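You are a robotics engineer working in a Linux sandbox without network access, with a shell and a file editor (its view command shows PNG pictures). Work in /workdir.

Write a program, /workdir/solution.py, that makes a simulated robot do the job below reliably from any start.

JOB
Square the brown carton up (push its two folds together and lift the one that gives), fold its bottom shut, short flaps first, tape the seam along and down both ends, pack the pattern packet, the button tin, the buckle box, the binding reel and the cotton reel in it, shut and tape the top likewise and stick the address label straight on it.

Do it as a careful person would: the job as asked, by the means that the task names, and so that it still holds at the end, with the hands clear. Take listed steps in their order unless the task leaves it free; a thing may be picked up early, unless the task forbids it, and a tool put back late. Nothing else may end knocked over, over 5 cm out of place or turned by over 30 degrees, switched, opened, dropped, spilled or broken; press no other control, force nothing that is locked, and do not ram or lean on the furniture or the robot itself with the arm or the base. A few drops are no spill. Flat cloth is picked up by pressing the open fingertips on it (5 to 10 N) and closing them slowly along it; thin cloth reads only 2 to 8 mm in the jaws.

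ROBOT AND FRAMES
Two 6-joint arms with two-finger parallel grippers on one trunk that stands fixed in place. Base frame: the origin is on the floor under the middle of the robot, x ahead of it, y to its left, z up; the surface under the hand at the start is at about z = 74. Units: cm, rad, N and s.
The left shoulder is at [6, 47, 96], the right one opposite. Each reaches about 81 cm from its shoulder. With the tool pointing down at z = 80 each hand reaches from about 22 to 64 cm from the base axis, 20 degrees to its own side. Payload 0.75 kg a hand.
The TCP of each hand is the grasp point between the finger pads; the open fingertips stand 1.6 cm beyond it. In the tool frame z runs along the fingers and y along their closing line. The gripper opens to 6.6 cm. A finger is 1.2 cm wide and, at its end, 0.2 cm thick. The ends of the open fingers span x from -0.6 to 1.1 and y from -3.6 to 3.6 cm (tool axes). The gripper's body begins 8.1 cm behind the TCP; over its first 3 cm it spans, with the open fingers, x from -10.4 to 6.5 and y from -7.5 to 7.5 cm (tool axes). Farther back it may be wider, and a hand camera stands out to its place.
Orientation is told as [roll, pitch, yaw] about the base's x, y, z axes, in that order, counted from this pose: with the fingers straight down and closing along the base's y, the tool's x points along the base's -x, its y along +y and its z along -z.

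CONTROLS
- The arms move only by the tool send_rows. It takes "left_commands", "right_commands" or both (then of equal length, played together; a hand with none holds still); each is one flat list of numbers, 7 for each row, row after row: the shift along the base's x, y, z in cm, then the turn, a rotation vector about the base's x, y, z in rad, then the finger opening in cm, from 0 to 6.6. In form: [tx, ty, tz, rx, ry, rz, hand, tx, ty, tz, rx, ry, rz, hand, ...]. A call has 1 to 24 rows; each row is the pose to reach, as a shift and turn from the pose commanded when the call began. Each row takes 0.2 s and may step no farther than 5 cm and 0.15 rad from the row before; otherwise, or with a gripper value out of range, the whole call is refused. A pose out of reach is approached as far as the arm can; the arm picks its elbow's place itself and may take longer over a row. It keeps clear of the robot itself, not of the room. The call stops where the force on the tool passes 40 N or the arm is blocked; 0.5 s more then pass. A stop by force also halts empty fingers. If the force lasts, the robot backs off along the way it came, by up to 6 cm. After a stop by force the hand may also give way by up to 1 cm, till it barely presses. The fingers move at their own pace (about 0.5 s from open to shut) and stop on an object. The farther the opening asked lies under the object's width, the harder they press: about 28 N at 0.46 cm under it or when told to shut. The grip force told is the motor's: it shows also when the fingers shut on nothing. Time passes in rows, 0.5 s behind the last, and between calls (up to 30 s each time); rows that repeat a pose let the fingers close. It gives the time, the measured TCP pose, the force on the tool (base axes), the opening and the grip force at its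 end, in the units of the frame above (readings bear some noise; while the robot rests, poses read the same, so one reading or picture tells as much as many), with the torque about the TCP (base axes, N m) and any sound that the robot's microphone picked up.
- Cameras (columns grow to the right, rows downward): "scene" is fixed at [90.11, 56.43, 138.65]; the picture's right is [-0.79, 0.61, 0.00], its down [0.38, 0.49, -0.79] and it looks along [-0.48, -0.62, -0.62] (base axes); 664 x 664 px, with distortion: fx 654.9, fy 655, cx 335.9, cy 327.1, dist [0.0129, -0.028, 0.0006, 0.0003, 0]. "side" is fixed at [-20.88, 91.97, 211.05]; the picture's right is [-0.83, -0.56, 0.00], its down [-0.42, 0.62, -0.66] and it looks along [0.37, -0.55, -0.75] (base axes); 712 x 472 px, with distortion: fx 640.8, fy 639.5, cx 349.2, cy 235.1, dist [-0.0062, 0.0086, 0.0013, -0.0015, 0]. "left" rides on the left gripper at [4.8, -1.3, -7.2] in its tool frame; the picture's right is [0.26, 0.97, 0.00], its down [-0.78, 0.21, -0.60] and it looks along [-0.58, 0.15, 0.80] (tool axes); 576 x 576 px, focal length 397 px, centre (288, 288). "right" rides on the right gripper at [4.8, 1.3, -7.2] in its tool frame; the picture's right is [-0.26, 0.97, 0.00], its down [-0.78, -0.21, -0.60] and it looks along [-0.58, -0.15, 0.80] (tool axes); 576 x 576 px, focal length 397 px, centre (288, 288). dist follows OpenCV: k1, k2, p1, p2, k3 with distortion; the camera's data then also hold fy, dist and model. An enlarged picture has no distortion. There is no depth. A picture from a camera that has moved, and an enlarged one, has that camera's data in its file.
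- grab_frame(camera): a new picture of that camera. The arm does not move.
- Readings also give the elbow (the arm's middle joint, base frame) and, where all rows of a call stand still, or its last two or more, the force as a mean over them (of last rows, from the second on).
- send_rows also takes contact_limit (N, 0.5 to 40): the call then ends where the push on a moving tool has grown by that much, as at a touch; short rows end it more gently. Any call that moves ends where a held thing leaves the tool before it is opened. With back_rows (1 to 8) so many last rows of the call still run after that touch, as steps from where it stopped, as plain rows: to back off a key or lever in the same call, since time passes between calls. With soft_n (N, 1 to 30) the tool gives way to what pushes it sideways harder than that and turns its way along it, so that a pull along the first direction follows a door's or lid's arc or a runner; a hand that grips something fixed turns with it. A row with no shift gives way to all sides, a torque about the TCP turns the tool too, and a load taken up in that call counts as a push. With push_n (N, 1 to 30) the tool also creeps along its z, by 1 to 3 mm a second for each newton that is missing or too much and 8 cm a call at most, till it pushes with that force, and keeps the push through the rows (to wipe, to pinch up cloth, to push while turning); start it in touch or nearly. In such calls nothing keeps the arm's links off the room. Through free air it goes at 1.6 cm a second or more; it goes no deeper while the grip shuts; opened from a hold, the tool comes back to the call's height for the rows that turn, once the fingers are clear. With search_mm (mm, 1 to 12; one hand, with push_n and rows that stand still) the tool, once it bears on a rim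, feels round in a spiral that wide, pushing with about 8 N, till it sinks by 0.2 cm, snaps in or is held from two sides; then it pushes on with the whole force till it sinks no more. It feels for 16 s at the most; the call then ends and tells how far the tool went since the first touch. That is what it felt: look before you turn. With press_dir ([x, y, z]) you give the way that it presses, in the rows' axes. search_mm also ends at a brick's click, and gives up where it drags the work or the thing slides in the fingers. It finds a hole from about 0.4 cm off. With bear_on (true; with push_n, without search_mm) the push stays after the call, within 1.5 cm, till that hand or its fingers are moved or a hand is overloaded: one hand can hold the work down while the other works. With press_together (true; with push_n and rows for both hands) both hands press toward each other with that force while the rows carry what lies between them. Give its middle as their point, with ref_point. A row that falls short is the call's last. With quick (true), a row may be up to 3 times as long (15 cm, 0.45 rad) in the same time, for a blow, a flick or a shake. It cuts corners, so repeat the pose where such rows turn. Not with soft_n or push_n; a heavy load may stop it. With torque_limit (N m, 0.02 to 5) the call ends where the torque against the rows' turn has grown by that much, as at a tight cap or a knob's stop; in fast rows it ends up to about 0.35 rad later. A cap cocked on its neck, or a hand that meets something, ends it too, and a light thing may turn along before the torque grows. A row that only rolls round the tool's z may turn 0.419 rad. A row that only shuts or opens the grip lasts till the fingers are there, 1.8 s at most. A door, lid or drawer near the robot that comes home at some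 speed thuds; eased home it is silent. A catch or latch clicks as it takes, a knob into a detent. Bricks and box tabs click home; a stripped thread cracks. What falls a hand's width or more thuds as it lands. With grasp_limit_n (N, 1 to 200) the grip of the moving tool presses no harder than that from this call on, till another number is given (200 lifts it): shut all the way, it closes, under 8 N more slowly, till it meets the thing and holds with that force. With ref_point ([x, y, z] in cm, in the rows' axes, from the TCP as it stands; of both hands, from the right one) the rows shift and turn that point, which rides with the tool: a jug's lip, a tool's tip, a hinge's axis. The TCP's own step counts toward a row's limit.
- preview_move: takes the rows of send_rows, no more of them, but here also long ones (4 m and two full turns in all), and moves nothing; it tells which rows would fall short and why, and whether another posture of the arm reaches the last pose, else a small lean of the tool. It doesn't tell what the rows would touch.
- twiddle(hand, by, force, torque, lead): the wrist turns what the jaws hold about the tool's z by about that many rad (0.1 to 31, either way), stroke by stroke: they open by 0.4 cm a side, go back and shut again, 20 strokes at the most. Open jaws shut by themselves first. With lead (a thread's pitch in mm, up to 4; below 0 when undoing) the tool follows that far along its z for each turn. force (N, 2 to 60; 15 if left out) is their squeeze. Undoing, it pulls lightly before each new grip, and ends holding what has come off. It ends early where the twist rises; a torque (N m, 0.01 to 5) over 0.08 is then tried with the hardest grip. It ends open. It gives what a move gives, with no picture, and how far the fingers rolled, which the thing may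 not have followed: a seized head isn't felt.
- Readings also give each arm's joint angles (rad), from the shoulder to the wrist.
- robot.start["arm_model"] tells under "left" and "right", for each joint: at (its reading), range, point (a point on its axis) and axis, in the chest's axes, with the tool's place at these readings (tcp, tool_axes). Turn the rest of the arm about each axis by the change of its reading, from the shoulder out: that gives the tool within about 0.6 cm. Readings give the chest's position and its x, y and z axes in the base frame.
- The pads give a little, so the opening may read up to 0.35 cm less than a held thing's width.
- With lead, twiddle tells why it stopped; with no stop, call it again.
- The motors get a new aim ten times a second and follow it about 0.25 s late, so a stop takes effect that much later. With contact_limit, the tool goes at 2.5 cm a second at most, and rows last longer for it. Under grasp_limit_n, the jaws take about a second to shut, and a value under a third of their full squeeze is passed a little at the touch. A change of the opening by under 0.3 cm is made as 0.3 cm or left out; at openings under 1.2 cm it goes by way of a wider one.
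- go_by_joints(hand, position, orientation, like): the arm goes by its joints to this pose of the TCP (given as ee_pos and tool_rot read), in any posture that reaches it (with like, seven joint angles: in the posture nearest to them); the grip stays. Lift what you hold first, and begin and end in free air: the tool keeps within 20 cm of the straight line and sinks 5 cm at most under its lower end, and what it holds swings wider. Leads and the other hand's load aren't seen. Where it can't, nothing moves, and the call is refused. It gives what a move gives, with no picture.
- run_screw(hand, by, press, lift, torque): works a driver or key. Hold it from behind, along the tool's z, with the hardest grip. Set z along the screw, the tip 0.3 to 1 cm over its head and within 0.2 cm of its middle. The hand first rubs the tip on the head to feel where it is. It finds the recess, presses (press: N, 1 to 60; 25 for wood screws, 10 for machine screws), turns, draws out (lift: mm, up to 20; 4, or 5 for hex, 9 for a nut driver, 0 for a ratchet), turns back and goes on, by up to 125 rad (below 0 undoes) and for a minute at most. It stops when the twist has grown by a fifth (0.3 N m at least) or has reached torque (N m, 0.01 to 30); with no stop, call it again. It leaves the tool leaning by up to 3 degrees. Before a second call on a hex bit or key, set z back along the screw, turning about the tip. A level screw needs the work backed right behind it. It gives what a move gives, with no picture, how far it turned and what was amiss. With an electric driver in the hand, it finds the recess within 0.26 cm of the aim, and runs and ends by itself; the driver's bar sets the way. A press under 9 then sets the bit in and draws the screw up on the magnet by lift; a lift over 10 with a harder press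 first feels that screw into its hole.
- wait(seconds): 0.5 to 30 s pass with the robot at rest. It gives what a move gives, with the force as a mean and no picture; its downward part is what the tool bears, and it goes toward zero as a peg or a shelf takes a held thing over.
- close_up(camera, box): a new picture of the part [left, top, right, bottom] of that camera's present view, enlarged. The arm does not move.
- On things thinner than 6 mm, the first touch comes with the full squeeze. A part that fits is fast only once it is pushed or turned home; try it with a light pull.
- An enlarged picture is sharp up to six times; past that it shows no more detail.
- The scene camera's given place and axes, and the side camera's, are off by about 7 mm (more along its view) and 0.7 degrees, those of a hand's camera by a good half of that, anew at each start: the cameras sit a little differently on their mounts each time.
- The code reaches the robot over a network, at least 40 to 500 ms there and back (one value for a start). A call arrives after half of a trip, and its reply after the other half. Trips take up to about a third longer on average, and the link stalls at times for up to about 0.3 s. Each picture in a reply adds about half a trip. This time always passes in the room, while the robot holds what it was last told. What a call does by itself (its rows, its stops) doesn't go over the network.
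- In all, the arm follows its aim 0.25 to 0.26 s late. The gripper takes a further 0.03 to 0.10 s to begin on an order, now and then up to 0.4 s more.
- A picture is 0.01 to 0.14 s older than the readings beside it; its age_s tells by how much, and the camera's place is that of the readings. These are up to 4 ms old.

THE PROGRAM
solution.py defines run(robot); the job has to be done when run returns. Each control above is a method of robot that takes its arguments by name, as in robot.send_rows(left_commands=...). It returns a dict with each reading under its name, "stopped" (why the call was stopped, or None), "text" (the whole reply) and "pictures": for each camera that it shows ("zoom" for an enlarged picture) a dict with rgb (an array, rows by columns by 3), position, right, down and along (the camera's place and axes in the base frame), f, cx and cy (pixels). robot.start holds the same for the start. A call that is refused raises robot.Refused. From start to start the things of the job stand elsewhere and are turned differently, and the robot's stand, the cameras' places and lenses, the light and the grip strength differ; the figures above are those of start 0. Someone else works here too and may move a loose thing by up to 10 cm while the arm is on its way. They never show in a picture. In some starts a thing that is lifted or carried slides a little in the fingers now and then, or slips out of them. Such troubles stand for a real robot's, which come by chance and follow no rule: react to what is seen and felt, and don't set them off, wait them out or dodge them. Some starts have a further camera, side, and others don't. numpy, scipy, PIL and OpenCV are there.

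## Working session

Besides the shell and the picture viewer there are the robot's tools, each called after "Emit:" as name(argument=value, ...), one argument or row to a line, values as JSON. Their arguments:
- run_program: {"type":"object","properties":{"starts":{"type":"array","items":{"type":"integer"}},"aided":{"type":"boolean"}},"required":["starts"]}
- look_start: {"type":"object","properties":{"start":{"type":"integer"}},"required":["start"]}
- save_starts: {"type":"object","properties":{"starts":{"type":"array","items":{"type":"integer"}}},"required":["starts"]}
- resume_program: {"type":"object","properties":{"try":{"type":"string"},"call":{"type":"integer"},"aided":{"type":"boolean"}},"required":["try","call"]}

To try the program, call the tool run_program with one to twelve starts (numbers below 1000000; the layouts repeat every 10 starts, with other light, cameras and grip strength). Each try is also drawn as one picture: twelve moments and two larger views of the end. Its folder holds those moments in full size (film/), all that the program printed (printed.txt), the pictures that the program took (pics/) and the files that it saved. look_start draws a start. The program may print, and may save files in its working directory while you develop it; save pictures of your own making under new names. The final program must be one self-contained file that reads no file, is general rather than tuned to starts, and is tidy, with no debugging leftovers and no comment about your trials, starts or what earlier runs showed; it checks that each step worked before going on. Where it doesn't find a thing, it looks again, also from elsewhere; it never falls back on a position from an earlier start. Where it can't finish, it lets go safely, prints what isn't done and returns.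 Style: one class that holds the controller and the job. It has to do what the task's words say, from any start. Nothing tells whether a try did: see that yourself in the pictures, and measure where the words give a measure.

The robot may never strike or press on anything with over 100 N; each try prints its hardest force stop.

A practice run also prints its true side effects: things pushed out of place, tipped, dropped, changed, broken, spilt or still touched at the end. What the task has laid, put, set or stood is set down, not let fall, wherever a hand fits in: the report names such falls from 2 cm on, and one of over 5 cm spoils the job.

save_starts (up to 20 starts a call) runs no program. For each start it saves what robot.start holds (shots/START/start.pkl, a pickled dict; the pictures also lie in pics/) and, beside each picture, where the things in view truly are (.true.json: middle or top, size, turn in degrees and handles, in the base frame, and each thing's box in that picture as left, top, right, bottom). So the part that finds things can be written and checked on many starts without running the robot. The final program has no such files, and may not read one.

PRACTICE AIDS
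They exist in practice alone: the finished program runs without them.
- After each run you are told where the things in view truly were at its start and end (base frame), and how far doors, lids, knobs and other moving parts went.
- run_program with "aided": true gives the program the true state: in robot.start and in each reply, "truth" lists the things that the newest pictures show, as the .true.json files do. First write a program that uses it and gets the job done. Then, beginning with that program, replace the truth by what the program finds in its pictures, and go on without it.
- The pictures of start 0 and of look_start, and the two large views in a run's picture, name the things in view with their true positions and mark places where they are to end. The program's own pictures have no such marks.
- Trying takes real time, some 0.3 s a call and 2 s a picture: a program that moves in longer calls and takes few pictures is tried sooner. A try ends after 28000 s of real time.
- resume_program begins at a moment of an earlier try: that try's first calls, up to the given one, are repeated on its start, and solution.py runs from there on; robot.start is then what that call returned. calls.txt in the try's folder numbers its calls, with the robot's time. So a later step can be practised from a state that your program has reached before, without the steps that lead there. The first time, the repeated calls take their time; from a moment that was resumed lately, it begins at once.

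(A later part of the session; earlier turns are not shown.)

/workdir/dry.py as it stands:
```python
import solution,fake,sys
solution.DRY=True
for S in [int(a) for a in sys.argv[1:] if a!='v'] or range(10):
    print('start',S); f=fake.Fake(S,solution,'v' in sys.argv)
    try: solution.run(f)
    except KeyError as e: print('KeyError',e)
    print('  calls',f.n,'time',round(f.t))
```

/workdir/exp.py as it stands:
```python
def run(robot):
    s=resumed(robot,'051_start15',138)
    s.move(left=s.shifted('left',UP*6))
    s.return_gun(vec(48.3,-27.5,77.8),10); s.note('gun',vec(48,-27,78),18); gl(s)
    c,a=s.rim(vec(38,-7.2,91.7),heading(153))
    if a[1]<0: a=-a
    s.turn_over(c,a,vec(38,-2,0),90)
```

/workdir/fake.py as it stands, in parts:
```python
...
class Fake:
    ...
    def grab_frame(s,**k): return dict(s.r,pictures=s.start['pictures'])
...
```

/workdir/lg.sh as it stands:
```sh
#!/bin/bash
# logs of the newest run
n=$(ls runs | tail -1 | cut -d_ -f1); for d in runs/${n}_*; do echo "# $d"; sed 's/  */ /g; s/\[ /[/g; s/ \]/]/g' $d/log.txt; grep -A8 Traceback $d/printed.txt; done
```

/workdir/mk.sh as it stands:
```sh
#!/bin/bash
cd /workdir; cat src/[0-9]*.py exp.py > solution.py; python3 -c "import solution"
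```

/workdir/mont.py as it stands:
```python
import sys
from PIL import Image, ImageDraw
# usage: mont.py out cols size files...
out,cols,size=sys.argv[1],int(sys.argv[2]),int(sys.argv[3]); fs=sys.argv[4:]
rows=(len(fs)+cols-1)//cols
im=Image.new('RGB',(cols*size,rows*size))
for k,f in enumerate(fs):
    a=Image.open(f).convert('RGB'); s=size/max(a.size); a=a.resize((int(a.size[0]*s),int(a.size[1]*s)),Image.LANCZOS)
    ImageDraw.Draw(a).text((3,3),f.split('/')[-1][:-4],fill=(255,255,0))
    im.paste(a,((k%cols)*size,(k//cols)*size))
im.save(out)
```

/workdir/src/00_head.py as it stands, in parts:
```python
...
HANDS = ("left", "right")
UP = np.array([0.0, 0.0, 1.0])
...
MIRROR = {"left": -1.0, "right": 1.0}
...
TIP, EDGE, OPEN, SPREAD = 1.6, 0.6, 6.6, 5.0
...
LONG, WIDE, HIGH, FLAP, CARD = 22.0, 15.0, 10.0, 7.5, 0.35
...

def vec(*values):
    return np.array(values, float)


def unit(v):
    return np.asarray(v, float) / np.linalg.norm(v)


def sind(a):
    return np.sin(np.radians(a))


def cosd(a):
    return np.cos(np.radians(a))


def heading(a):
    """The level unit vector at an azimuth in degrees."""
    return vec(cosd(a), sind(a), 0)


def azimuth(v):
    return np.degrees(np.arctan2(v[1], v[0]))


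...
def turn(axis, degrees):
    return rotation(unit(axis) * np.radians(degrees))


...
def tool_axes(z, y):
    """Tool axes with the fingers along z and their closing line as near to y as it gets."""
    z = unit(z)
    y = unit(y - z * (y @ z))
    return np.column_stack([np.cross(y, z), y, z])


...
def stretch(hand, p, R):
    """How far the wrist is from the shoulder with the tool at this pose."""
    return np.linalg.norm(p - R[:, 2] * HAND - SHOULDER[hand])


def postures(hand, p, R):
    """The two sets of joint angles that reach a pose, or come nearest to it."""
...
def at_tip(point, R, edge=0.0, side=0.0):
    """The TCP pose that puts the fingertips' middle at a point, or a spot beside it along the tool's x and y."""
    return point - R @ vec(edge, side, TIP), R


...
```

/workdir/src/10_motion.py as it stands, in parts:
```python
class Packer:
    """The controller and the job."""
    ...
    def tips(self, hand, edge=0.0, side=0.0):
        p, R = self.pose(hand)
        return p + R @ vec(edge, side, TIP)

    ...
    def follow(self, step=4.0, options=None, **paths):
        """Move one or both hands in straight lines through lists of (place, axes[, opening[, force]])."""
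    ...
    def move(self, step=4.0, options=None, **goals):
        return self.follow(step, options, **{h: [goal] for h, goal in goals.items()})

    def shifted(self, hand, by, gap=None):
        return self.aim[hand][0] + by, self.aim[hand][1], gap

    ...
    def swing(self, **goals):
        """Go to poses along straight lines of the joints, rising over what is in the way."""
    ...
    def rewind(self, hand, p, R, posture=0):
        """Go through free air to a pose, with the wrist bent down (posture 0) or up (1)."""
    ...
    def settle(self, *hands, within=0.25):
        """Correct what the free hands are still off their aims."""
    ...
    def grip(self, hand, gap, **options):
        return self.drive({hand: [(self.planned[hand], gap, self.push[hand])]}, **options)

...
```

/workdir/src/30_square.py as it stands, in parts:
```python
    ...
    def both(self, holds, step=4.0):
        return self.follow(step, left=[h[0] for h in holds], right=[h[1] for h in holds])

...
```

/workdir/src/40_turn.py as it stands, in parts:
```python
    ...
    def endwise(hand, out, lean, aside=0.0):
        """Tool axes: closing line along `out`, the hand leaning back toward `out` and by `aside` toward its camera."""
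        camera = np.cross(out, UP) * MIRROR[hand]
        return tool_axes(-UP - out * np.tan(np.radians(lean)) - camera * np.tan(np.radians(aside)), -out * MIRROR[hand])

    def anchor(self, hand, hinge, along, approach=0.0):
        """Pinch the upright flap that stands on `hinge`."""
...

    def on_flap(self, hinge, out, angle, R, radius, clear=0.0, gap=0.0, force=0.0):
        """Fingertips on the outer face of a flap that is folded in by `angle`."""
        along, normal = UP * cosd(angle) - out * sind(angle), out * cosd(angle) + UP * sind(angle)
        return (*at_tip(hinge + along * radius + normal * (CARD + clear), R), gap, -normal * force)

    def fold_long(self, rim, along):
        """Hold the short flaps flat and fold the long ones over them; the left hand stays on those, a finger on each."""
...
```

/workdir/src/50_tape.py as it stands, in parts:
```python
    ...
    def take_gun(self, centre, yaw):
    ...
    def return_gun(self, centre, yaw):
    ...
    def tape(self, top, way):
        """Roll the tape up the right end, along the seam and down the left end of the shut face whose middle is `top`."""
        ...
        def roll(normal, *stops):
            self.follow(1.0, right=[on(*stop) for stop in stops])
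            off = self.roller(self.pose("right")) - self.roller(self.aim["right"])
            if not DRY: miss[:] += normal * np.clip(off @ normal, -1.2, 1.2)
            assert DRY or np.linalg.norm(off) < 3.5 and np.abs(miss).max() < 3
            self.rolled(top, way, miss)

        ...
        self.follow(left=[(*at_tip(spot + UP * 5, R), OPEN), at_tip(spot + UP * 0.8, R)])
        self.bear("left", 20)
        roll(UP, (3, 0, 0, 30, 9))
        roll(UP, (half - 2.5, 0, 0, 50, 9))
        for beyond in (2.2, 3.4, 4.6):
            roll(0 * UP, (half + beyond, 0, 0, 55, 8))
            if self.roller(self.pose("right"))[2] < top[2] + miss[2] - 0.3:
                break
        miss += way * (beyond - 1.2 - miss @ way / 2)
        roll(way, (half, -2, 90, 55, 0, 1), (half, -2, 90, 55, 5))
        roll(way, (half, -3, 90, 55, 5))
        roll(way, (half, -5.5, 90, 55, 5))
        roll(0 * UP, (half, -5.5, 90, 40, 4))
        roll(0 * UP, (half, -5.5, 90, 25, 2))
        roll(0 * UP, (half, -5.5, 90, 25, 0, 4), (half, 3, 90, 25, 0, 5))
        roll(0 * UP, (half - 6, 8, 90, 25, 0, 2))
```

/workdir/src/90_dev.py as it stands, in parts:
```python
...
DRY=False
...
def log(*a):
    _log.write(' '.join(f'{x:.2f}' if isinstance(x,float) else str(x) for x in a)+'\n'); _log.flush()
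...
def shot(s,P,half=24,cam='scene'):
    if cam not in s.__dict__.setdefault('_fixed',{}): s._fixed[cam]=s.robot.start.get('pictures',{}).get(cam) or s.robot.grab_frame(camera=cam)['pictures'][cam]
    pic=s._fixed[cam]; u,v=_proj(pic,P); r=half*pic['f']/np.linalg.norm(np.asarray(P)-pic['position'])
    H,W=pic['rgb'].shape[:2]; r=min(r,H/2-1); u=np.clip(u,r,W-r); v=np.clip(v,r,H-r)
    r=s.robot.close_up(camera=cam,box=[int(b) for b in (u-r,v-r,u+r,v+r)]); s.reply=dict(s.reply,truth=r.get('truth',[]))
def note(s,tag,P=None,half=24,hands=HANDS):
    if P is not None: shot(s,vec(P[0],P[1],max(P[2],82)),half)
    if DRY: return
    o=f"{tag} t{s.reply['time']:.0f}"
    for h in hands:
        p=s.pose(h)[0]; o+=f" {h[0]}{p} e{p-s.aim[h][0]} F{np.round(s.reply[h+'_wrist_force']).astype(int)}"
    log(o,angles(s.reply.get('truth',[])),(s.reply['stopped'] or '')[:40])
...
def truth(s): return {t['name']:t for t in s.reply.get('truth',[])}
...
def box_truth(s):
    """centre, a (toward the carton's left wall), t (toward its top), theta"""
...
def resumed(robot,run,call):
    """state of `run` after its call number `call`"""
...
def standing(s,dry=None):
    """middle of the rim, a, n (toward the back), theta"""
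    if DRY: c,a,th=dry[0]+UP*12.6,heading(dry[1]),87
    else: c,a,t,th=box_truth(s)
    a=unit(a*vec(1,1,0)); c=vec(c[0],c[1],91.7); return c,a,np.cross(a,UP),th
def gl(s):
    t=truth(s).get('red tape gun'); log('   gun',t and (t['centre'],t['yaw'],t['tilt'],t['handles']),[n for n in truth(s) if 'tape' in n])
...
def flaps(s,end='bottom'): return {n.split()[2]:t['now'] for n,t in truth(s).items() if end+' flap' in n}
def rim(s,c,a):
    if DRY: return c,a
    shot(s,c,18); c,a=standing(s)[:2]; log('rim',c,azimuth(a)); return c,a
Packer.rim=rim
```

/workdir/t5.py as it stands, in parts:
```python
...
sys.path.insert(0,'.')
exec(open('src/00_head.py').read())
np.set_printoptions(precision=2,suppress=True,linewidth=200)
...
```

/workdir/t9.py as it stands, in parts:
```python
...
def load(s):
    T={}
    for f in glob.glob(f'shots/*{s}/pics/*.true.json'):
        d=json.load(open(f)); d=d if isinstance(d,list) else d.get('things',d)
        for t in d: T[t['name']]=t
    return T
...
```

View /workdir/v/m.png

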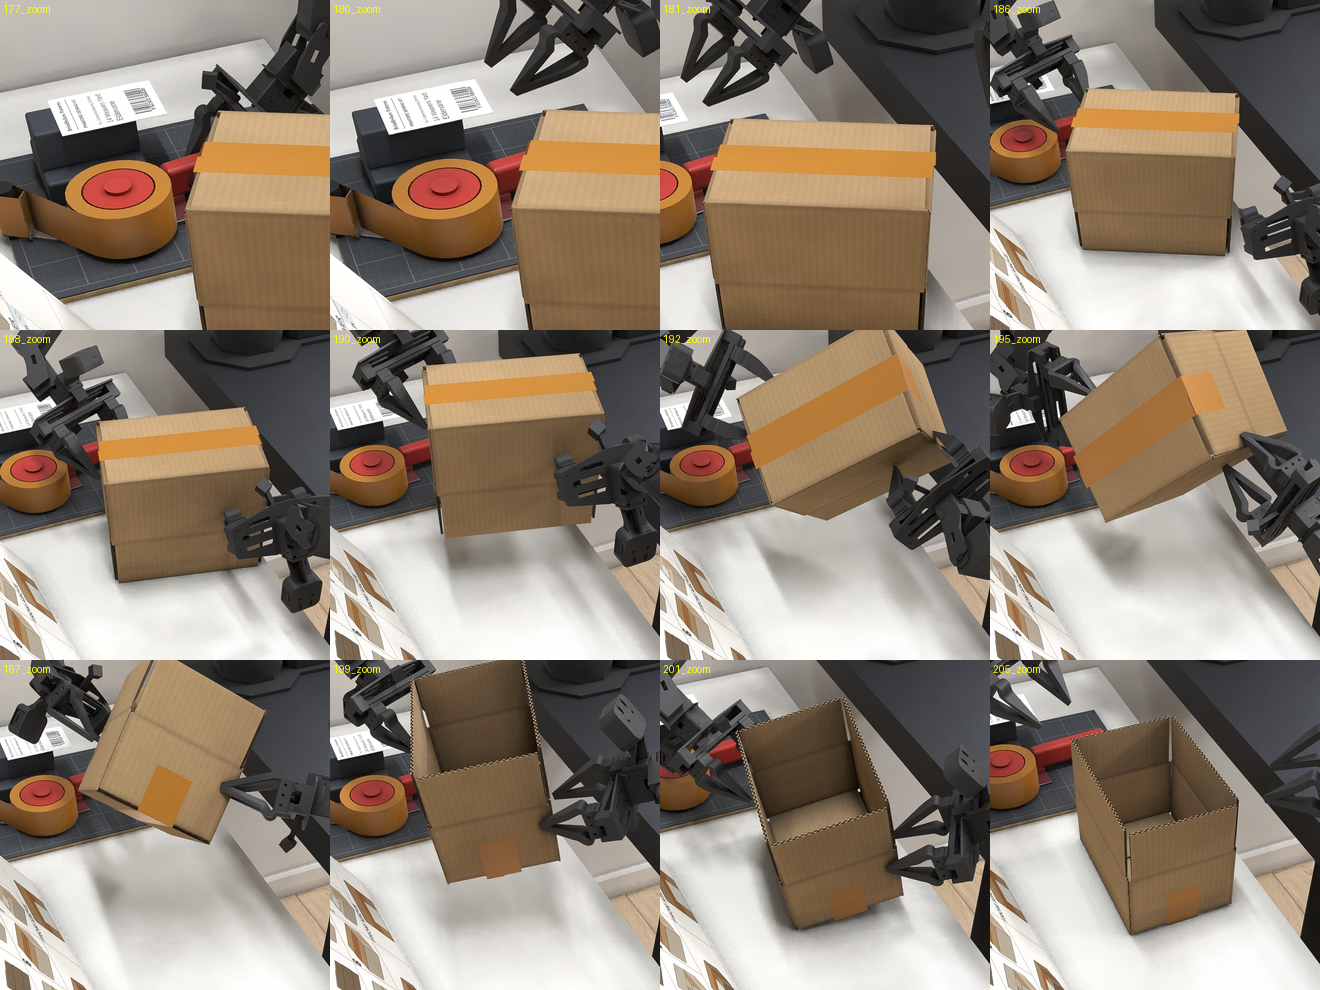

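```bash
cd /workdir
tail -2 runs/052_start15/calls.txt
cat > src/70_pack.py <<'EOF'

    # ---------------------------------------------------------------- packing

    def spread(self, rim, along):
        """Bend both long flaps outward, so that a hand gets in between them."""
        def push(angle, clear=0.0, force=0.0):
            hands = []
            for hand in HANDS:
                out, own = np.cross(along, UP) * MIRROR[hand], -along * MIRROR[hand]
                R = tool_axes(-UP * cosd(25) - own * sind(25), np.cross(own, UP))
                hands.append(self.on_flap(rim + out * WIDE / 2, -out, angle, R, 5.3, clear, force=force))
            return hands

        left, right = push(0, 2.5)
        self.swing(right=(right[0] + UP * 7 - along * 4, right[1], 0))
        self.rewind("left", left[0] + UP * 9 + along * 8, left[1])
        self.both([[(p + UP * 5, R, 0) for p, R, *_ in push(0, 2.5)], push(0, 2.5)])
        self.both([push(a, 0, np.interp(a, [0, 15, 90], [0, 5, 10])) for a in (0, 10, 20, 30, 40, 50)], 1.2)
        self.note("spread", rim)
        self.both([push(35), push(20), push(5, 1), [(p + UP * 6, R, 0) for p, R, *_ in push(5, 1)]], 2)
        self.move(right=self.shifted("right", UP * 6 - along * 18))
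        self.note("spread", rim)

    def pack(self, name, floor, along):
        size, y, level, lean = GOODS[name]
        centre, yaw = self.spot(name)
        R_put = tool_axes(-UP * cosd(lean) - along * sind(lean), np.cross(along, UP))
        hold = max(size[2] / 2 - 1.8, 0.7 - size[2] / 2) * UP
        put = at_tip(floor + along * y + UP * (level + size[2] / 2) + hold, R_put)
        q_put = postures("left", *put)[0]
        yaws = np.arange(0, 360, 15) if size[0] == size[1] else (yaw, yaw + 180)
        poses = [at_tip(centre + hold, turn(UP, a - azimuth(along)) @ R_put) for a in yaws]
        p, R = min(poses, key=lambda pose: np.abs(postures("left", *pose)[0] - q_put).sum() + 3 * max(stretch("left", *pose) - 55, 0))
        self.swing(left=(p + UP * 9, R, OPEN))
        self.glance(name)
        self.move(2, left=(p + UP * 2.6, R))
        self.settle("left")
        self.glance(name)
        self.move(1.0, left=(p, R))
        self.glance(name)
        self.grip("left", 0, grasp_limit_n=15)
        self.move(2, left=(p + UP * 8, R))
        self.note(f"{name} gap {self.reply['left_finger_gap']}", centre, 14, ["left"])
        self.load["left"] = [np.array([(x, y, z) for x in (-0.5, 0.5) for y in (-0.5, 0.5) for z in (-0.5, 0.5)]) * size @ turn(UP, azimuth(along)).T @ R_put + vec(0, 0, TIP)]
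        p, R = put
        above = p - along * y * 0.4
        above[2] = floor[2] + HIGH + FLAP + 6
        self.swing(left=(above, R))
        self.settle("left")
        self.glance(name)
        self.follow(1.5, left=[(p + UP * 6 - along * y * 0.3, R), (p + UP * 3, R)])
        self.move(0.7, left=(p - UP * 0.2, R))
        self.note("put", floor + UP * 10, 18, ["left"])
        self.glance(name)
        self.grip("left", OPEN)
        del self.load["left"]
        self.follow(2, left=[(p + UP * 5, R), (above, R)])
        self.glance(name)
EOF
python3 - <<'EOF'
s=open('src/00_head.py').read()
s=s.replace('''

def vec(*values):''','''
# The goods: size, then their place in the carton (along it, above its floor) and the lean of the hand that puts them there.
GOODS = {"pattern packet": ((13.0, 5.6, 2.0), -3.5, 0.0, 25), "cotton reel": ((3.6, 3.6, 5.0), 6.2, 0.0, -20),
         "button tin": ((5.4, 5.4, 2.4), -6.8, 2.0, 30), "binding reel": ((5.2, 5.2, 2.2), -0.4, 2.0, 13),
         "buckle box": ((5.6, 4.0, 2.2), -6.6, 4.4, 30)}


def vec(*values):''',1)
open('src/00_head.py','w').write(s)
open('src/90_dev.py','a').write('''def glance(s,name,cam='left'):
    if DRY: return
    r=s.robot.grab_frame(camera=cam); t={t['name']:t for t in r['truth']}.get(name)
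    log('   ',name,t and (t['centre'],t['yaw'],t['tilt']),'tips',s.tips(cam))
Packer.glance=glance
def spot(s,name):
    if not DRY: shot(s,vec(52,42,76),20)
    t=truth(s)[name] if not DRY else {t['name']:t for t in s.robot.start['truth']}[name]
    return vec(*t['centre']),t['yaw']
Packer.spot=spot
def upright(s,c,a):
    """middle of the floor, direction"""
    if DRY: return vec(c[0],c[1],74.7),a
    shot(s,vec(c[0],c[1],84),18); c,b=box_truth(s)[:2]; b=unit(b*vec(1,1,0)); b*=np.sign(b@a); log('upright',c,azimuth(b)); return vec(c[0],c[1],74.7),b
''')
open('exp.py','w').write('''def run(robot):
    s=resumed(robot,'052_start15',170)
    c,a=upright(s,vec(38.9,-1.3,0),heading(89))
    s.blocks['carton']=(c,a,12,11,92); s.blocks['goods']=(vec(52,44,0),heading(0),16,12,80)
    s.spread(c+UP*9.65,a)
    for name in GOODS:
        c,a=upright(s,c,a)
        s.pack(name,c,a)
    shot(s,c+UP*10,18)
''')
EOF
./mk.sh && python3 dry.py 15 | cut -c1-220
```

```text
169 238.6 s send_rows
170 238.7 s close_up
start 15
  call 25 pack:681  l: w60.4 room0.10 q4 1.31 jump0.15 q=[1.02, 0.97, 0.34, -0.22, 2.1, -0.65]
  call 26 pack:682  l: w60.2 room0.15 q4 2.05 jump0.10 q=[1.01, 0.92, 0.43, -0.21, 2.05, -0.65]
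  call 27 pack:684  l: w60.3 room0.08 q4 1.73 jump0.10 q=[0.98, 1.07, 0.59, -0.2, 1.73, -0.6]
  call 28 pack:685  l: w59.4 room0.08 q4 1.67 jump0.04 q=[0.98, 1.14, 0.61, -0.2, 1.67, -0.59]
  call 29 pack:688  l: w59.3 room0.08 q4 1.67 jump0.00 q=[0.98, 1.14, 0.61, -0.2, 1.67, -0.59]
  call 30 pack:690  l: w60.2 room0.14 q4 1.70 jump0.06 q=[1.01, 0.92, 0.43, -0.22, 2.05, -0.66]
  call 31 pack:667  l: w60.2 room0.15 q4 1.50 jump0.16 q=[-0.06, 0.72, 1.2, 0.44, 1.5, -2.26]
  calls 66 time 135
```

```bash
cd /workdir && python3 - <<'EOF'
import re
s=open('src/00_head.py').read()
a=s.index('# The goods: size'); b=s.index('\n\ndef vec')
s=s[:a]+'''# The goods: size, where they are gripped (from their middle), their place in the carton (along it, above its floor)
# and the lean of the hand that puts them there. The tall stack stays clear of the short flaps' sweep.
GOODS = {"pattern packet": ((13.0, 5.6, 2.0), -2.3, 3.3, 0.0, 6), "cotton reel": ((3.6, 3.6, 5.0), 0, -6.8, 0.0, 30),
         "button tin": ((5.4, 5.4, 2.4), 0, 0.4, 2.0, 12), "binding reel": ((5.2, 5.2, 2.2), 0, 0.4, 4.4, 15),
         "buckle box": ((5.6, 4.0, 2.2), 0, 0.4, 6.6, 15)}
'''+s[b:]
open('src/00_head.py','w').write(s)
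s=open('src/70_pack.py').read()
s=s.replace("size, y, level, lean = GOODS[name]","size, shift, y, level, lean = GOODS[name]")
s=s.replace("hold = max(size[2] / 2 - 1.8, 0.7 - size[2] / 2) * UP","hold = max(size[2] / 2 - 1.8, 0.8 - size[2] / 2) * UP + along * shift")
s=s.replace("[at_tip(centre + hold, turn(UP, a - azimuth(along)) @ R_put) for a in yaws]","[at_tip(centre + T @ hold, T @ R_put) for T in (turn(UP, a - azimuth(along)) for a in yaws)]")
s=s.replace("for a in (0, 10, 20, 30, 40, 50)]","for a in (0, 10, 20, 30, 38, 45)]")
s=s.replace("above = p - along * y * 0.4","above = p.copy()").replace("p + UP * 6 - along * y * 0.3","p + UP * 6").replace("(p - UP * 0.2, R)","(p + UP * 0.1, R)")
open('src/70_pack.py','w').write(s)
EOF
./mk.sh && python3 dry.py 15 | cut -c1-220
```

```text
start 15
  call 13 pack:682  l: w60.0 room0.38 q4 0.97 jump0.14 q=[0.95, 0.84, 0.47, 0.06, 1.71, -0.63]
  call 14 pack:683  l: w59.5 room0.41 q4 1.65 jump0.10 q=[0.94, 0.81, 0.57, 0.06, 1.65, -0.64]
  call 18 pack:691  l: w59.5 room0.32 q4 1.11 jump0.09 q=[0.94, 0.81, 0.57, 0.06, 1.65, -0.64]
  calls 66 time 133
```

```bash
cd /workdir && python3 - <<'EOF'
s=open('src/70_pack.py').read()
s=s.replace("""        above = p.copy()
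        above[2] = floor[2] + HIGH + FLAP + 6
""","""        above = p + UP * (HIGH + FLAP + 2 - level)
""")
open('src/70_pack.py','w').write(s)
EOF
./mk.sh && python3 dry.py 15 | cut -c1-220
```

```text
start 15
  call 13 pack:681  l: w59.5 room0.41 q4 0.97 jump0.14 q=[0.95, 0.81, 0.58, 0.06, 1.63, -0.63]
  calls 66 time 131
```

Emit:
resume_program(
  try="052_start15",
  call=170,
  aided=true,
)

```text
start 15: the program ran to its end; ended at 374 s after 118 calls; force stops 0; side effects: none; picture: runs/053_start15/film.png
truly, at the start (base frame, cm): brown carton middle [37.2, 15.5, 74.2], turned -90.0 degrees; pattern packet middle [43.7, 44.4, 75.9], turned 98.0 degrees; brown carton inside top [32.7, 15.5, 81.8], turned -90.0 degrees; button tin middle [53.2, 40.4, 76.1], turned 94.0 degrees; buckle box middle [52.6, 49.4, 76.0], turned 86.0 degrees; binding reel middle [61.7, 41.0, 76.0], turned 94.0 degrees; cotton reel middle [61.2, 50.0, 77.4], turned 94.0 degrees; address label middle [51.3, -39.7, 82.4], turned -91.0 degrees; brown carton back wall middle [37.1, 0.5, 75.1], turned to 178.0 degrees (shut 90.0, open 0.0); brown carton back bottom flap middle [28.2, 0.5, 75.1], turned to 0.0 degrees (shut 90.0, open 0.0); brown carton back top flap middle [46.0, 0.4, 75.1], turned to 0.0 degrees (shut 90.0, open 0.0); brown carton front bottom flap middle [28.3, 15.5, 74.2], turned to 0.0 degrees (shut 90.0, open 0.0); brown carton left wall middle [37.2, 19.0, 74.8], turned to 2.0 degrees (shut 90.0, open 0.0); brown carton front top flap middle [46.1, 15.4, 74.2], turned to 0.0 degrees (shut 90.0, open 0.0); brown carton left bottom flap middle [28.7, 19.0, 74.8], turned to 0.0 degrees (shut 90.0, open 0.0); brown carton left top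 flap middle [45.7, 18.9, 74.8], turned to 0.0 degrees (shut 90.0, open 0.0)
truly, at the end (base frame, cm): brown carton middle [45.2, -1.6, 79.2], turned -92.0 degrees; pattern packet middle [38.0, 1.5, 75.7], turned 90.0 degrees; button tin middle [37.1, -1.6, 77.7], turned 44.0 degrees; buckle box middle [37.1, -1.8, 82.2], turned 87.0 degrees; binding reel middle [36.9, -2.0, 80.0], turned 45.0 degrees; cotton reel middle [37.3, -8.6, 77.2], turned 14.0 degrees; address label middle [51.3, -39.7, 82.4], turned -91.0 degrees; brown carton back top flap middle [28.6, -1.5, 87.9], turned to -19.1 degrees (shut 90.0, open 0.0); brown carton front top flap middle [46.4, -1.6, 87.9], turned to -17.6 degrees (shut 90.0, open 0.0); brown carton left top flap middle [37.8, 9.6, 87.7], turned to 0.0 degrees (shut 90.0, open 0.0); brown carton right top flap middle [37.2, -12.7, 87.7], turned to 1.1 degrees (shut 90.0, open 0.0); brown carton back wall middle [29.8, -1.5, 79.2], turned to 91.4 degrees (shut 90.0, open 0.0); brown carton left wall middle [37.8, 9.6, 79.2], turned to 88.6 degrees (shut 90.0, open 0.0); brown carton right wall middle [37.2, -12.8, 79.2], turned to 88.6 degrees (shut 90.0, open 0.0); brown carton back bottom flap middle [33.6, -1.6, 74.2], turned to 90.1 degrees (shut 90.0, open 0.0); brown carton front bottom flap middle [41.4, -1.5, 74.2], turned to 90.1 degrees (shut 90.0, open 0.0)
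truly, parts that move: brown carton back wall turns from 90 (shut) to 0 (open) degrees: 178 at the start, 91.2 to 178 on the way, 91.4 at the end; brown carton back bottom flap turns from 90 (shut) to 0 (open) degrees: 0 at the start, 0 to 90.3 on the way, 90.1 at the end; brown carton back top flap turns from 90 (shut) to 0 (open) degrees: 0 at the start, -43.6 to 1.2 on the way, -19.1 at the end; brown carton front bottom flap turns from 90 (shut) to 0 (open) degrees: 0 at the start, 0 to 90.3 on the way, 90.1 at the end; brown carton left wall turns from 90 (shut) to 0 (open) degrees: 2 at the start, 2 to 88.8 on the way, 88.6 at the end; brown carton front top flap turns from 90 (shut) to 0 (open) degrees: 0 at the start, -41.3 to 1.1 on the way, -17.6 at the end; brown carton left bottom flap turns from 90 (shut) to 0 (open) degrees: 0 at the start, 0 to 90 on the way, 89.8 at the end; brown carton left top flap turns from 90 (shut) to 0 (open) degrees: 0 at the start, 0 to 0 on the way, 0 at the end
```

```bash
cd /workdir && ./lg.sh | cut -c1-160; ls runs/053_start15/pics/*.png | tail -55 | xargs -n1 basename | tr '\n' ' '
```

```text
# runs/053_start15
upright [38.8 -1.5 79.2] 88.83
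spread t251 l[28.2 -0.5 89.7] e[0.5 0.1 -0.1] F[10 -6 4] r[49.1 -1.7 89.6] e[-0.6 0.7 -0.2] F[-16 -6 4] th=89 B[f90 b90] T[f-41 b-44 l0 r1] C=[46.1, -0.9, 79.2]
spread t254 l[32.1 -0.6 97.3] e[-0. 0.1 0.1] F[2 -3 -4] r[45.1 -20.2 103.] e[0.1 0. -0.2] F[8 5 2] th=89 B[b90 l90] T[f-18 b-19 l0 r1] C=[46.2, -0.9, 79.2] y-89
upright [38.6 -1.3 79.2] 91.87
 pattern packet ([43.7, 44.4, 75.9], 98.0, 0) tips [44.1 42.1 84.7]
 pattern packet ([43.7, 44.4, 75.9], 98.0, 0) tips [44. 42.1 78.4]
 pattern packet ([43.7, 44.4, 75.9], 98.0, 0) tips [43.9 42.1 75.7]
pattern packet gap 5.54 t264 l[43.9 42.3 85.1] e[-0.1 0. -0.2] F[0 0 -5] th=89 B[r90] T[f-18 b-19 l0 r1] C=[46.2, -0.9, 79.2] y-89 t90 
 pattern packet ([38.2, 1.7, 95.3], 94.0, 2) tips [38.4 -0.4 95.]
put t273 l[38.7 -0.1 77.2] e[0.2 0. 0.] F[0 0 2] th=89 B[f90 b90 l90 r90] T[f-18 b-19] C=[45.7, -1.2, 79.2] y-90 t90 
 pattern packet ([38.4, 1.7, 75.9], 92.0, 2) tips [38.7 -0.3 75.6]
 pattern packet ([38.4, 1.7, 75.7], 92.0, 3) tips [38.7 -0.1 94.9]
upright [37.8 -1.5 79.2] 89.59
 cotton reel ([61.2, 50.0, 77.4], 94.0, 0) tips [61.5 50.4 87.]
 cotton reel ([61.2, 50.0, 77.4], 94.0, 0) tips [61.2 50.4 80.3]
 cotton reel ([61.2, 50.0, 77.4], 94.0, 0) tips [61.2 50.3 78.2]
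cotton reel gap 3.43 t290 l[60.4 50.5 87.3] e[-0. 0.3 -0.2] F[2 1 -4] th=89 B[r90] T[f-18 b-19 r1] C=[45.6, -1.2, 79.2] y-90 t90 
 cotton reel ([37.3, -8.9, 96.4], 15.0, 3) tips [37.5 -8.5 97.3]
put t300 l[38. -7.5 79.7] e[0.2 -0. 0.3] F[1 -1 3] th=89 B[f90 b90 l90 r90] T[f-18 b-19 r1] C=[45.3, -1.6, 79.2] y-91 t90 
 cotton reel ([37.4, -8.8, 77.4], 14.0, 3) tips [38. -8.3 78.3]
 cotton reel ([37.4, -8.6, 77.2], 14.0, 0) tips [38. -8.3 97.4]
upright [37.5 -1.6 79.2] 88.83
 button tin ([53.2, 40.4, 76.1], 94.0, 0) tips [53.7 40.7 84.6]
 button tin ([53.2, 40.4, 76.1], 94.0, 0) tips [53.3 40.7 78.]
 button tin ([53.2, 40.4, 76.1], 94.0, 0) tips [53.4 40.7 75.7]
button tin gap 5.26 t316 l[53. 41. 85.1] e[0.1 0.3 -0.2] F[0 1 -5] th=89 B[r90] T[f-18 b-19 r1] C=[45.3, -1.6, 79.2] y-91 t90 
 button tin ([37.3, -1.6, 95.5], 48.0, 1) tips [37.4 -1.3 95.]
put t324 l[37.5 -1. 79.3] e[-0. -0.1 0.1] F[-1 0 3] th=89 B[f90 b90 l90 r90] T[b-19] C=[45.2, -1.6, 79.2] y-91 t90 
 button tin ([37.2, -1.6, 78.3], 45.0, 2) tips [37.5 -1.3 77.7]
 button tin ([37.1, -1.6, 77.7], 44.0, 3) tips [37.7 -1.3 94.7]
upright [37.4 -1.6 79.2] 88.06
 binding reel ([61.7, 41.0, 76.0], 94.0, 0) tips [62. 41.3 84.6]
 binding reel ([61.7, 41.0, 76.0], 94.0, 0) tips [61.8 41.4 78.1]
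 binding reel ([61.7, 41.0, 76.0], 94.0, 0) tips [61.8 41.4 75.7]
binding reel gap 5.07 t339 l[61.5 41.7 85.] e[0.1 0.4 -0.2] F[1 1 -5] th=89 B[r90] T[f-18 b-19 r1] C=[45.2, -1.6, 79.2] y-92 t90 
 binding reel ([37.1, -1.9, 95.3], 48.0, 0) tips [37.3 -1.3 94.8]
put t348 l[37.2 -1. 81.4] e[-0.2 -0.2 -0.2] F[0 0 2] th=89 B[f90 b90 l90 r90] T[f-18 b-19] C=[45.2, -1.6, 79.2] y-92 t90 
 binding reel ([36.9, -2.0, 80.3], 46.0, 0) tips [37.2 -1.4 79.8]
 binding reel ([36.9, -2.0, 80.0], 46.0, 3) tips [37.3 -1.4 94.9]
upright [37.4 -1.6 79.2] 88.06
 buckle box ([52.6, 49.4, 76.0], 86.0, 0) tips [52.8 49.6 84.5]
 buckle box ([52.6, 49.4, 76.0], 86.0, 0) tips [52.8 49.5 78.3]
 buckle box ([52.6, 49.4, 76.0], 86.0, 0) tips [52.7 49.5 75.7]
buckle box gap 3.94 t362 l[52.7 50. 85.] e[0.1 0.2 -0.2] F[0 0 -5] th=89 B[r90] T[f-18 b-19 r1] C=[45.2, -1.6, 79.2] y-92 t90 
 buckle box ([37.2, -1.7, 95.6], 89.0, 3) tips [37.3 -1.4 95.]
put t370 l[37.4 -0.9 83.7] e[-0. -0.2 -0.1] F[0 0 2] th=89 B[f90 b90 l90 r90] T[f-18 b-19 l0] C=[45.2, -1.6, 79.2] y-92 t90 
 buckle box ([37.1, -1.7, 82.7], 88.0, 3) tips [37.4 -1.4 82.1]
 buckle box ([37.1, -1.8, 82.2], 87.0, 3) tips [37.4 -1.3 94.9]
208_scene.png 209_zoom.png 214_zoom.png 218_zoom.png 219_zoom.png 220_zoom.png 222_left.png 224_left.png 226_left.png 229_zoom.png 233_left.png 236_zoom.png 237_left.png 240_left.png 241_zoom.png 242_zoom.png 245_left.png 248_left.png 250_left.png 253_zoom.png 256_left.png 260_zoom.png 261_left.png 264_left.png 265_zoom.png 266_zoom.png 268_left.png 271_left.png 273_left.png 277_zoom.png 280_left.png 283_zoom.png 284_left.png 287_left.png 288_zoom.png 289_zoom.png 292_left.png 295_left.png 297_left.png 300_zoom.png 303_left.png 306_zoom.png 307_left.png 311_left.png 312_zoom.png 313_zoom.png 315_left.png 317_left.png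 319_left.png 322_zoom.png 324_left.png 327_zoom.png 329_left.png 332_left.png 333_zoom.png 
```

```bash
cd /workdir && d=runs/053_start15/pics; python3 mont.py v/m.png 4 330 $d/222_left.png $d/224_left.png $d/233_left.png $d/236_zoom.png $d/248_left.png $d/260_zoom.png $d/271_left.png $d/280_left.png $d/295_left.png $d/317_left.png $d/332_left.png $d/333_zoom.png; tail -1 runs/053_start15/calls.txt
```

```text
288 373.5 s close_up
```

View /workdir/v/m.png

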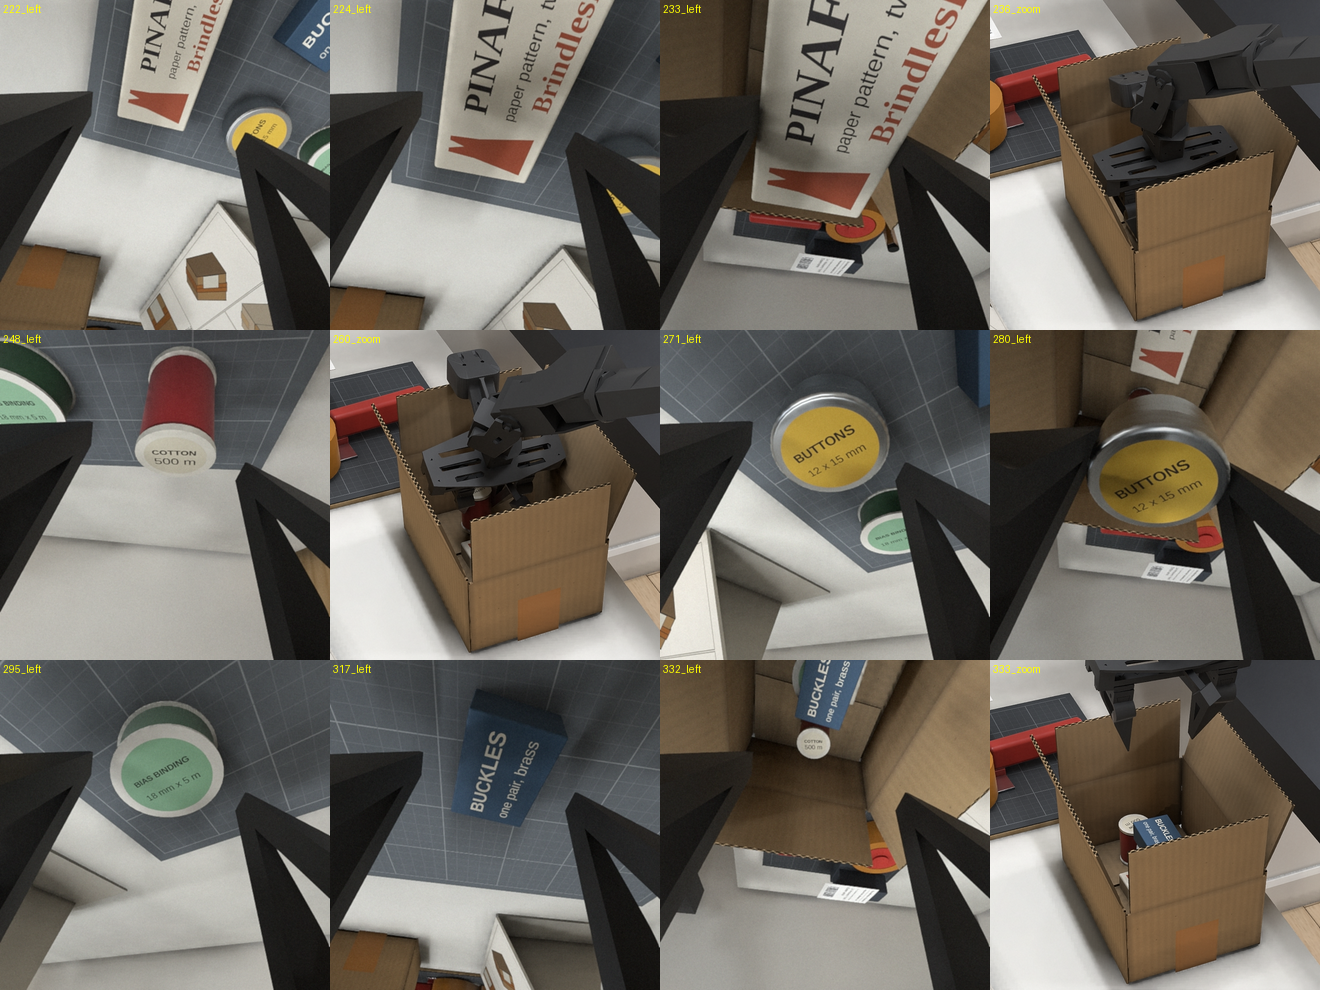

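```bash
cd /workdir && cat old/exp047.py old/exp032.py
```

```text
def run(robot):
    s=resumed(robot,'032_start15') if not DRY else dryresume(robot,'032_start15')
    spot=vec(39,-5,74); yaw=146
    s.note('r',spot+UP*14)
    c,a,n,th=standing(s,(vec(40.2,7.7,74),99)); p,R=s.aim['right']; c[2]=74
    s.follow(2,right=[(c+(spot-c)*f+turn(UP,(yaw-azimuth(a))*f)@(p-c)+UP*0.2,turn(UP,(yaw-azimuth(a))*f)@R) for f in np.linspace(0,1,10)])
    s.grip('right',3.2); s.move(right=s.shifted('right',UP*6-heading(yaw)*3)); s.note('rel',spot+UP*14)
    c,a,n,th=standing(s,(spot,yaw)); s.blocks['carton']=(c,a,10,6,97.2); log(c,azimuth(a))
    s.fold_long(c,a); assert DRY or min(flaps(s).values())>80
    c,a,n,th=standing(s,(spot,yaw)); s.blocks['carton']=(c,a,11.4,7.9,92); log(c,azimuth(a))
    s.take_gun(vec(48.3,-27.5,77.8),10); s.note('gun',vec(48,-27,85))
    s.tape(c+UP*0.25,a)
def run(robot):
    S=which(robot); s=Packer(robot)
    fold,left=flat_truth(s)
    s.square_up(fold,left,139)
    c,a,t,th=box_truth(s) if not DRY else (vec(37.3,5,81.6),vec(0,1,0),vec(1,0,0),74)
    spot=vec(39.5,0,74); yaw=100
    s.stand_up(c,unit(a*vec(1,1,0)),th,spot,yaw)
    s.grip('left',5); s.move(left=s.shifted('left',UP*5+heading(yaw)*3-heading(yaw-90)*2)); s.note('rel',spot+UP*14)
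    def front():
        c,a,n,th=standing(s,(spot,yaw)); return c-(n*sind(th)-a*cosd(th))*7.5,a,n
    for hand,other,g in (('right','left',-1),('left','right',1)):
        f,a,n=front()
        s.anchor(other,f-n*0.2,a,5); s.note('anch',spot+UP*14)
        f,a,n=front()
        s.fold_short(hand,f+a*11*g+n*7.5-UP*0.4,a*g,-5.8,135)
        if g<0:
            s.grip(other,4); s.move(**{other:s.shifted(other,UP*6-a*g*12)}); s.note('rel',spot+UP*14)
```

```bash
cd /workdir && python3 - <<'EOF'
s=open('src/70_pack.py').read()
a=s.index('    def spread('); b=s.index('    def pack(')
s=s[:a]+'''    def bend_long(self, rim, along, start, end):
        """Bend both long flaps at once from one angle to another, outward or inward."""
        sense = np.sign(end - start)

        def push(angle, clear=0.0, force=0.0, rise=0.0):
            hands = []
            for hand in HANDS:
                out, own = np.cross(along, UP) * MIRROR[hand], -along * MIRROR[hand]
                R = turn(along * MIRROR[hand], -15 * (sense > 0)) @ tool_axes(-UP * cosd(25) - own * sind(25), np.cross(own, UP))
                hands.append(self.on_flap(rim + out * WIDE / 2 + UP * rise, out * sense, angle * sense, R, 5.3, clear, force=force))
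            return hands

        self.swing(**{h: goal[:3] for h, goal in zip(HANDS, push(start, 2.5, 0, 5))})
        self.both([push(start, 2.5)])
        self.both([push(a, 0, np.interp(abs(a - start), [0, 15, 90], [0, 5, 10])) for a in np.linspace(start, end, 6)], 1.2)
        self.note("bent", rim)
        self.both([push(end - sense * 12), push(end - sense * 25), push(end - sense * 35, 1), push(end - sense * 35, 1, 0, 6)], 2)
        self.note("bent", rim)

'''+s[b:]
open('src/70_pack.py','w').write(s)
s=open('src/40_turn.py').read()
s=s.replace('''    def on_flap(''','''    def fold_shorts(self, rim, along):
        """Fold in both short flaps at once."""
        def push(angle, clear=0.0, force=0.0):
            return [self.on_flap(rim + out * LONG / 2 - UP * 0.4, out, angle, self.endwise(hand, out, 28), np.interp(angle, [30, 90], [6.2, 5.5]),
                                 clear, force=force) for hand, out in zip(HANDS, (along, -along))]

        self.swing(**{h: goal[:3] for h, goal in zip(HANDS, push(0, 4))})
        self.both([push(0)] + [push(a, 0, 4) for a in range(0, 91, 10)], 1.5)
        self.note("90", rim)
        self.both([push(a, 0, 6) for a in np.linspace(100, 130, 4)], 1.5)
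        self.note("over", rim)
        self.both([push(a) for a in (120, 100, 80, 60)] + [push(60, 7)], 2)
        self.note("let", rim)

    def draw_round(self, centre, along, place, yaw):
        """Slide the carton to a place and a direction by the flap that the right hand pinches."""
        p, R = self.aim["right"]
        turns = [(f, turn(UP, (yaw - azimuth(along)) * f)) for f in np.linspace(0, 1, 10)]
        self.follow(2, right=[(centre + (place - centre) * vec(f, f, 0) + T @ (p - centre) + UP * 0.2, T @ R) for f, T in turns])
        self.grip("right", 3.2)
        self.move(right=self.shifted("right", UP * 6 - heading(yaw) * 3))

    def on_flap(''')
open('src/40_turn.py','w').write(s)
s=open('src/50_tape.py').read()
s=s.replace("miss += way * (beyond - 1.2 - miss @ way / 2)","miss += way * (beyond - 2.2 - miss @ way / 2)")
s=s.replace("""        roll(0 * UP, (half, -5.5, 90, 40, 4))
        roll(0 * UP, (half, -5.5, 90, 25, 2))
        roll(0 * UP, (half, -5.5, 90, 25, 0, 4), (half, 3, 90, 25, 0, 5))
        roll(0 * UP, (half - 6, 8, 90, 25, 0, 2))""","""        roll(0 * UP, (half, -5.5, 90, 50, 0, 3), (half, -4, 90, 40, 0, 7))
        roll(0 * UP, (half, 5, 90, 30, 0, 8))
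        roll(0 * UP, (half - 6, 9, 90, 25, 0, 2))""")
open('src/50_tape.py','w').write(s)
s=open('src/90_dev.py').read()
s=s.replace("c=vec(c[0],c[1],91.7); return","c=vec(c[0],c[1],91.7 if DRY and dry[0][2]<74.5 or c[2]>83 and not DRY else 84.3); return")
s=s.replace("shot(s,c,18); c,a=standing(s)[:2]; log(","shot(s,c,18); c,b=standing(s)[:2]; a=b*np.sign(b@a); log(")
open('src/90_dev.py','w').write(s)
open('exp.py','w').write('''def run(robot):
    s=resumed(robot,'053_start15',288)
    s.grip('left',0,grasp_limit_n=200)
    c,a=s.rim(vec(37.4,-1.6,84.3),heading(88))
    s.bend_long(c,a,-18,20)
    c,a=s.rim(c,a)
    s.fold_shorts(c,a)
    c,a=s.rim(c,a)
    s.move(left=s.shifted('left',UP*4+a*10))
    s.anchor('right',c-np.cross(a,UP)*7.7,a,5)
    s.draw_round(c,a,vec(39,-5,84.3),146)
    c,a=s.rim(vec(39,-5,84.3),heading(146)); s.blocks['carton']=(c,a,10,6,89.8)
    s.fold_long(c,a); assert DRY or min(flaps(s,'top').values())>80
    c,a=s.rim(c,a); s.blocks['carton']=(c,a,11.4,7.9,84.6)
    s.take_gun(vec(50.3,-29.1,77.8),5); s.note('gun',vec(48,-27,85))
    s.tape(c+UP*0.25,a)
    s.move(left=s.shifted('left',UP*6)); s.settle('left')
    s.return_gun(vec(47.3,-27.5,77.8),10); s.note('gun',vec(48,-27,78),18); gl(s)
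    c,a=s.rim(c,a)
''')
EOF
./mk.sh && python3 dry.py 15 | cut -c1-220
```

```text
start 15
  call 22 fold_long:510  r: w53.1 room0.64 q4 1.23 jump0.37 q=[0.64, 0.41, 1.57, 0.63, 1.26, -2.2]
  call 29 fold_long:529  l: w44.4 room0.66 q4 0.18 jump0.13 q=[1.19, 0.57, 1.69, -0.88, 0.49, 1.29]
  calls 67 time 141
```

Emit:
resume_program(
  try="053_start15",
  call=288,
  aided=true,
)

```text
start 15: the program crashed; ended at 436 s after 48 calls; force stops 0; side effects: kit carton left top is still touched; kit carton back top is still touched; picture: runs/054_start15/film.png
truly, at the start (base frame, cm): brown carton middle [37.2, 15.5, 74.2], turned -90.0 degrees; pattern packet middle [43.7, 44.4, 75.9], turned 98.0 degrees; brown carton inside top [32.7, 15.5, 81.8], turned -90.0 degrees; button tin middle [53.2, 40.4, 76.1], turned 94.0 degrees; buckle box middle [52.6, 49.4, 76.0], turned 86.0 degrees; binding reel middle [61.7, 41.0, 76.0], turned 94.0 degrees; cotton reel middle [61.2, 50.0, 77.4], turned 94.0 degrees; address label middle [51.3, -39.7, 82.4], turned -91.0 degrees; brown carton back wall middle [37.1, 0.5, 75.1], turned to 178.0 degrees (shut 90.0, open 0.0); brown carton back bottom flap middle [28.2, 0.5, 75.1], turned to 0.0 degrees (shut 90.0, open 0.0); brown carton back top flap middle [46.0, 0.4, 75.1], turned to 0.0 degrees (shut 90.0, open 0.0); brown carton front bottom flap middle [28.3, 15.5, 74.2], turned to 0.0 degrees (shut 90.0, open 0.0); brown carton left wall middle [37.2, 19.0, 74.8], turned to 2.0 degrees (shut 90.0, open 0.0); brown carton front top flap middle [46.1, 15.4, 74.2], turned to 0.0 degrees (shut 90.0, open 0.0); brown carton left bottom flap middle [28.7, 19.0, 74.8], turned to 0.0 degrees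 (shut 90.0, open 0.0); brown carton left top flap middle [45.7, 18.9, 74.8], turned to 0.0 degrees (shut 90.0, open 0.0)
truly, at the end (base frame, cm): brown carton middle [43.6, 10.3, 79.9], turned -3.0 degrees; pattern packet middle [40.3, 3.2, 76.0], turned 179.0 degrees; brown carton inside top [43.3, 2.8, 75.2], turned -3.0 degrees; button tin middle [43.8, 1.6, 78.0], turned 133.0 degrees; buckle box middle [44.1, 1.2, 82.5], turned 175.0 degrees; binding reel middle [44.2, 1.1, 80.3], turned 133.0 degrees; cotton reel middle [50.3, 1.8, 77.6], turned 104.0 degrees; address label middle [51.3, -39.7, 82.4], turned -91.0 degrees; brown carton left top flap middle [35.9, 2.9, 83.3], turned to 104.5 degrees (shut 90.0, open 0.0); brown carton left wall middle [32.3, 3.1, 79.5], turned to 88.6 degrees (shut 90.0, open 0.0); brown carton back top flap middle [43.2, -5.6, 88.1], turned to -2.2 degrees (shut 90.0, open 0.0); brown carton back wall middle [43.3, -5.1, 79.3], turned to 91.4 degrees (shut 90.0, open 0.0); brown carton left bottom flap middle [36.1, 3.2, 74.9], turned to 89.7 degrees (shut 90.0, open 0.0); brown carton back bottom flap middle [43.5, -1.0, 74.4], turned to 90.0 degrees (shut 90.0, open 0.0); brown carton front top flap middle [43.5, 9.8, 88.8], turned to 1.6 degrees (shut 90.0, open 0.0); brown carton front bottom flap middle [43.5, 6.7, 74.7], turned to 90.0 degrees (shut 90.0, open 0.0)
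truly, parts that move: brown carton back wall turns from 90 (shut) to 0 (open) degrees: 178 at the start, 91.4 to 178 on the way, 91.4 at the end; brown carton back bottom flap turns from 90 (shut) to 0 (open) degrees: 0 at the start, 0 to 90.1 on the way, 90 at the end; brown carton back top flap turns from 90 (shut) to 0 (open) degrees: 0 at the start, -43.6 to 15.1 on the way, -2.2 at the end; brown carton front bottom flap turns from 90 (shut) to 0 (open) degrees: 0 at the start, 0 to 90.2 on the way, 90 at the end; brown carton left wall turns from 90 (shut) to 0 (open) degrees: 2 at the start, 2 to 88.6 on the way, 88.6 at the end; brown carton front top flap turns from 90 (shut) to 0 (open) degrees: 0 at the start, -41.3 to 14.3 on the way, 1.6 at the end; brown carton left bottom flap turns from 90 (shut) to 0 (open) degrees: 0 at the start, 0 to 89.9 on the way, 89.7 at the end; brown carton left top flap turns from 90 (shut) to 0 (open) degrees: 0 at the start, 0 to 104.5 on the way, 104.5 at the end
Traceback (most recent call last):
  File "solution.py", line 830, in run
    s.fold_long(c,a); assert DRY or min(flaps(s,'top').values())>80
                             ^^^^^^^^^^^^^^^^^^^^^^^^^^^^^^^^^^^^^^
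AssertionError
```

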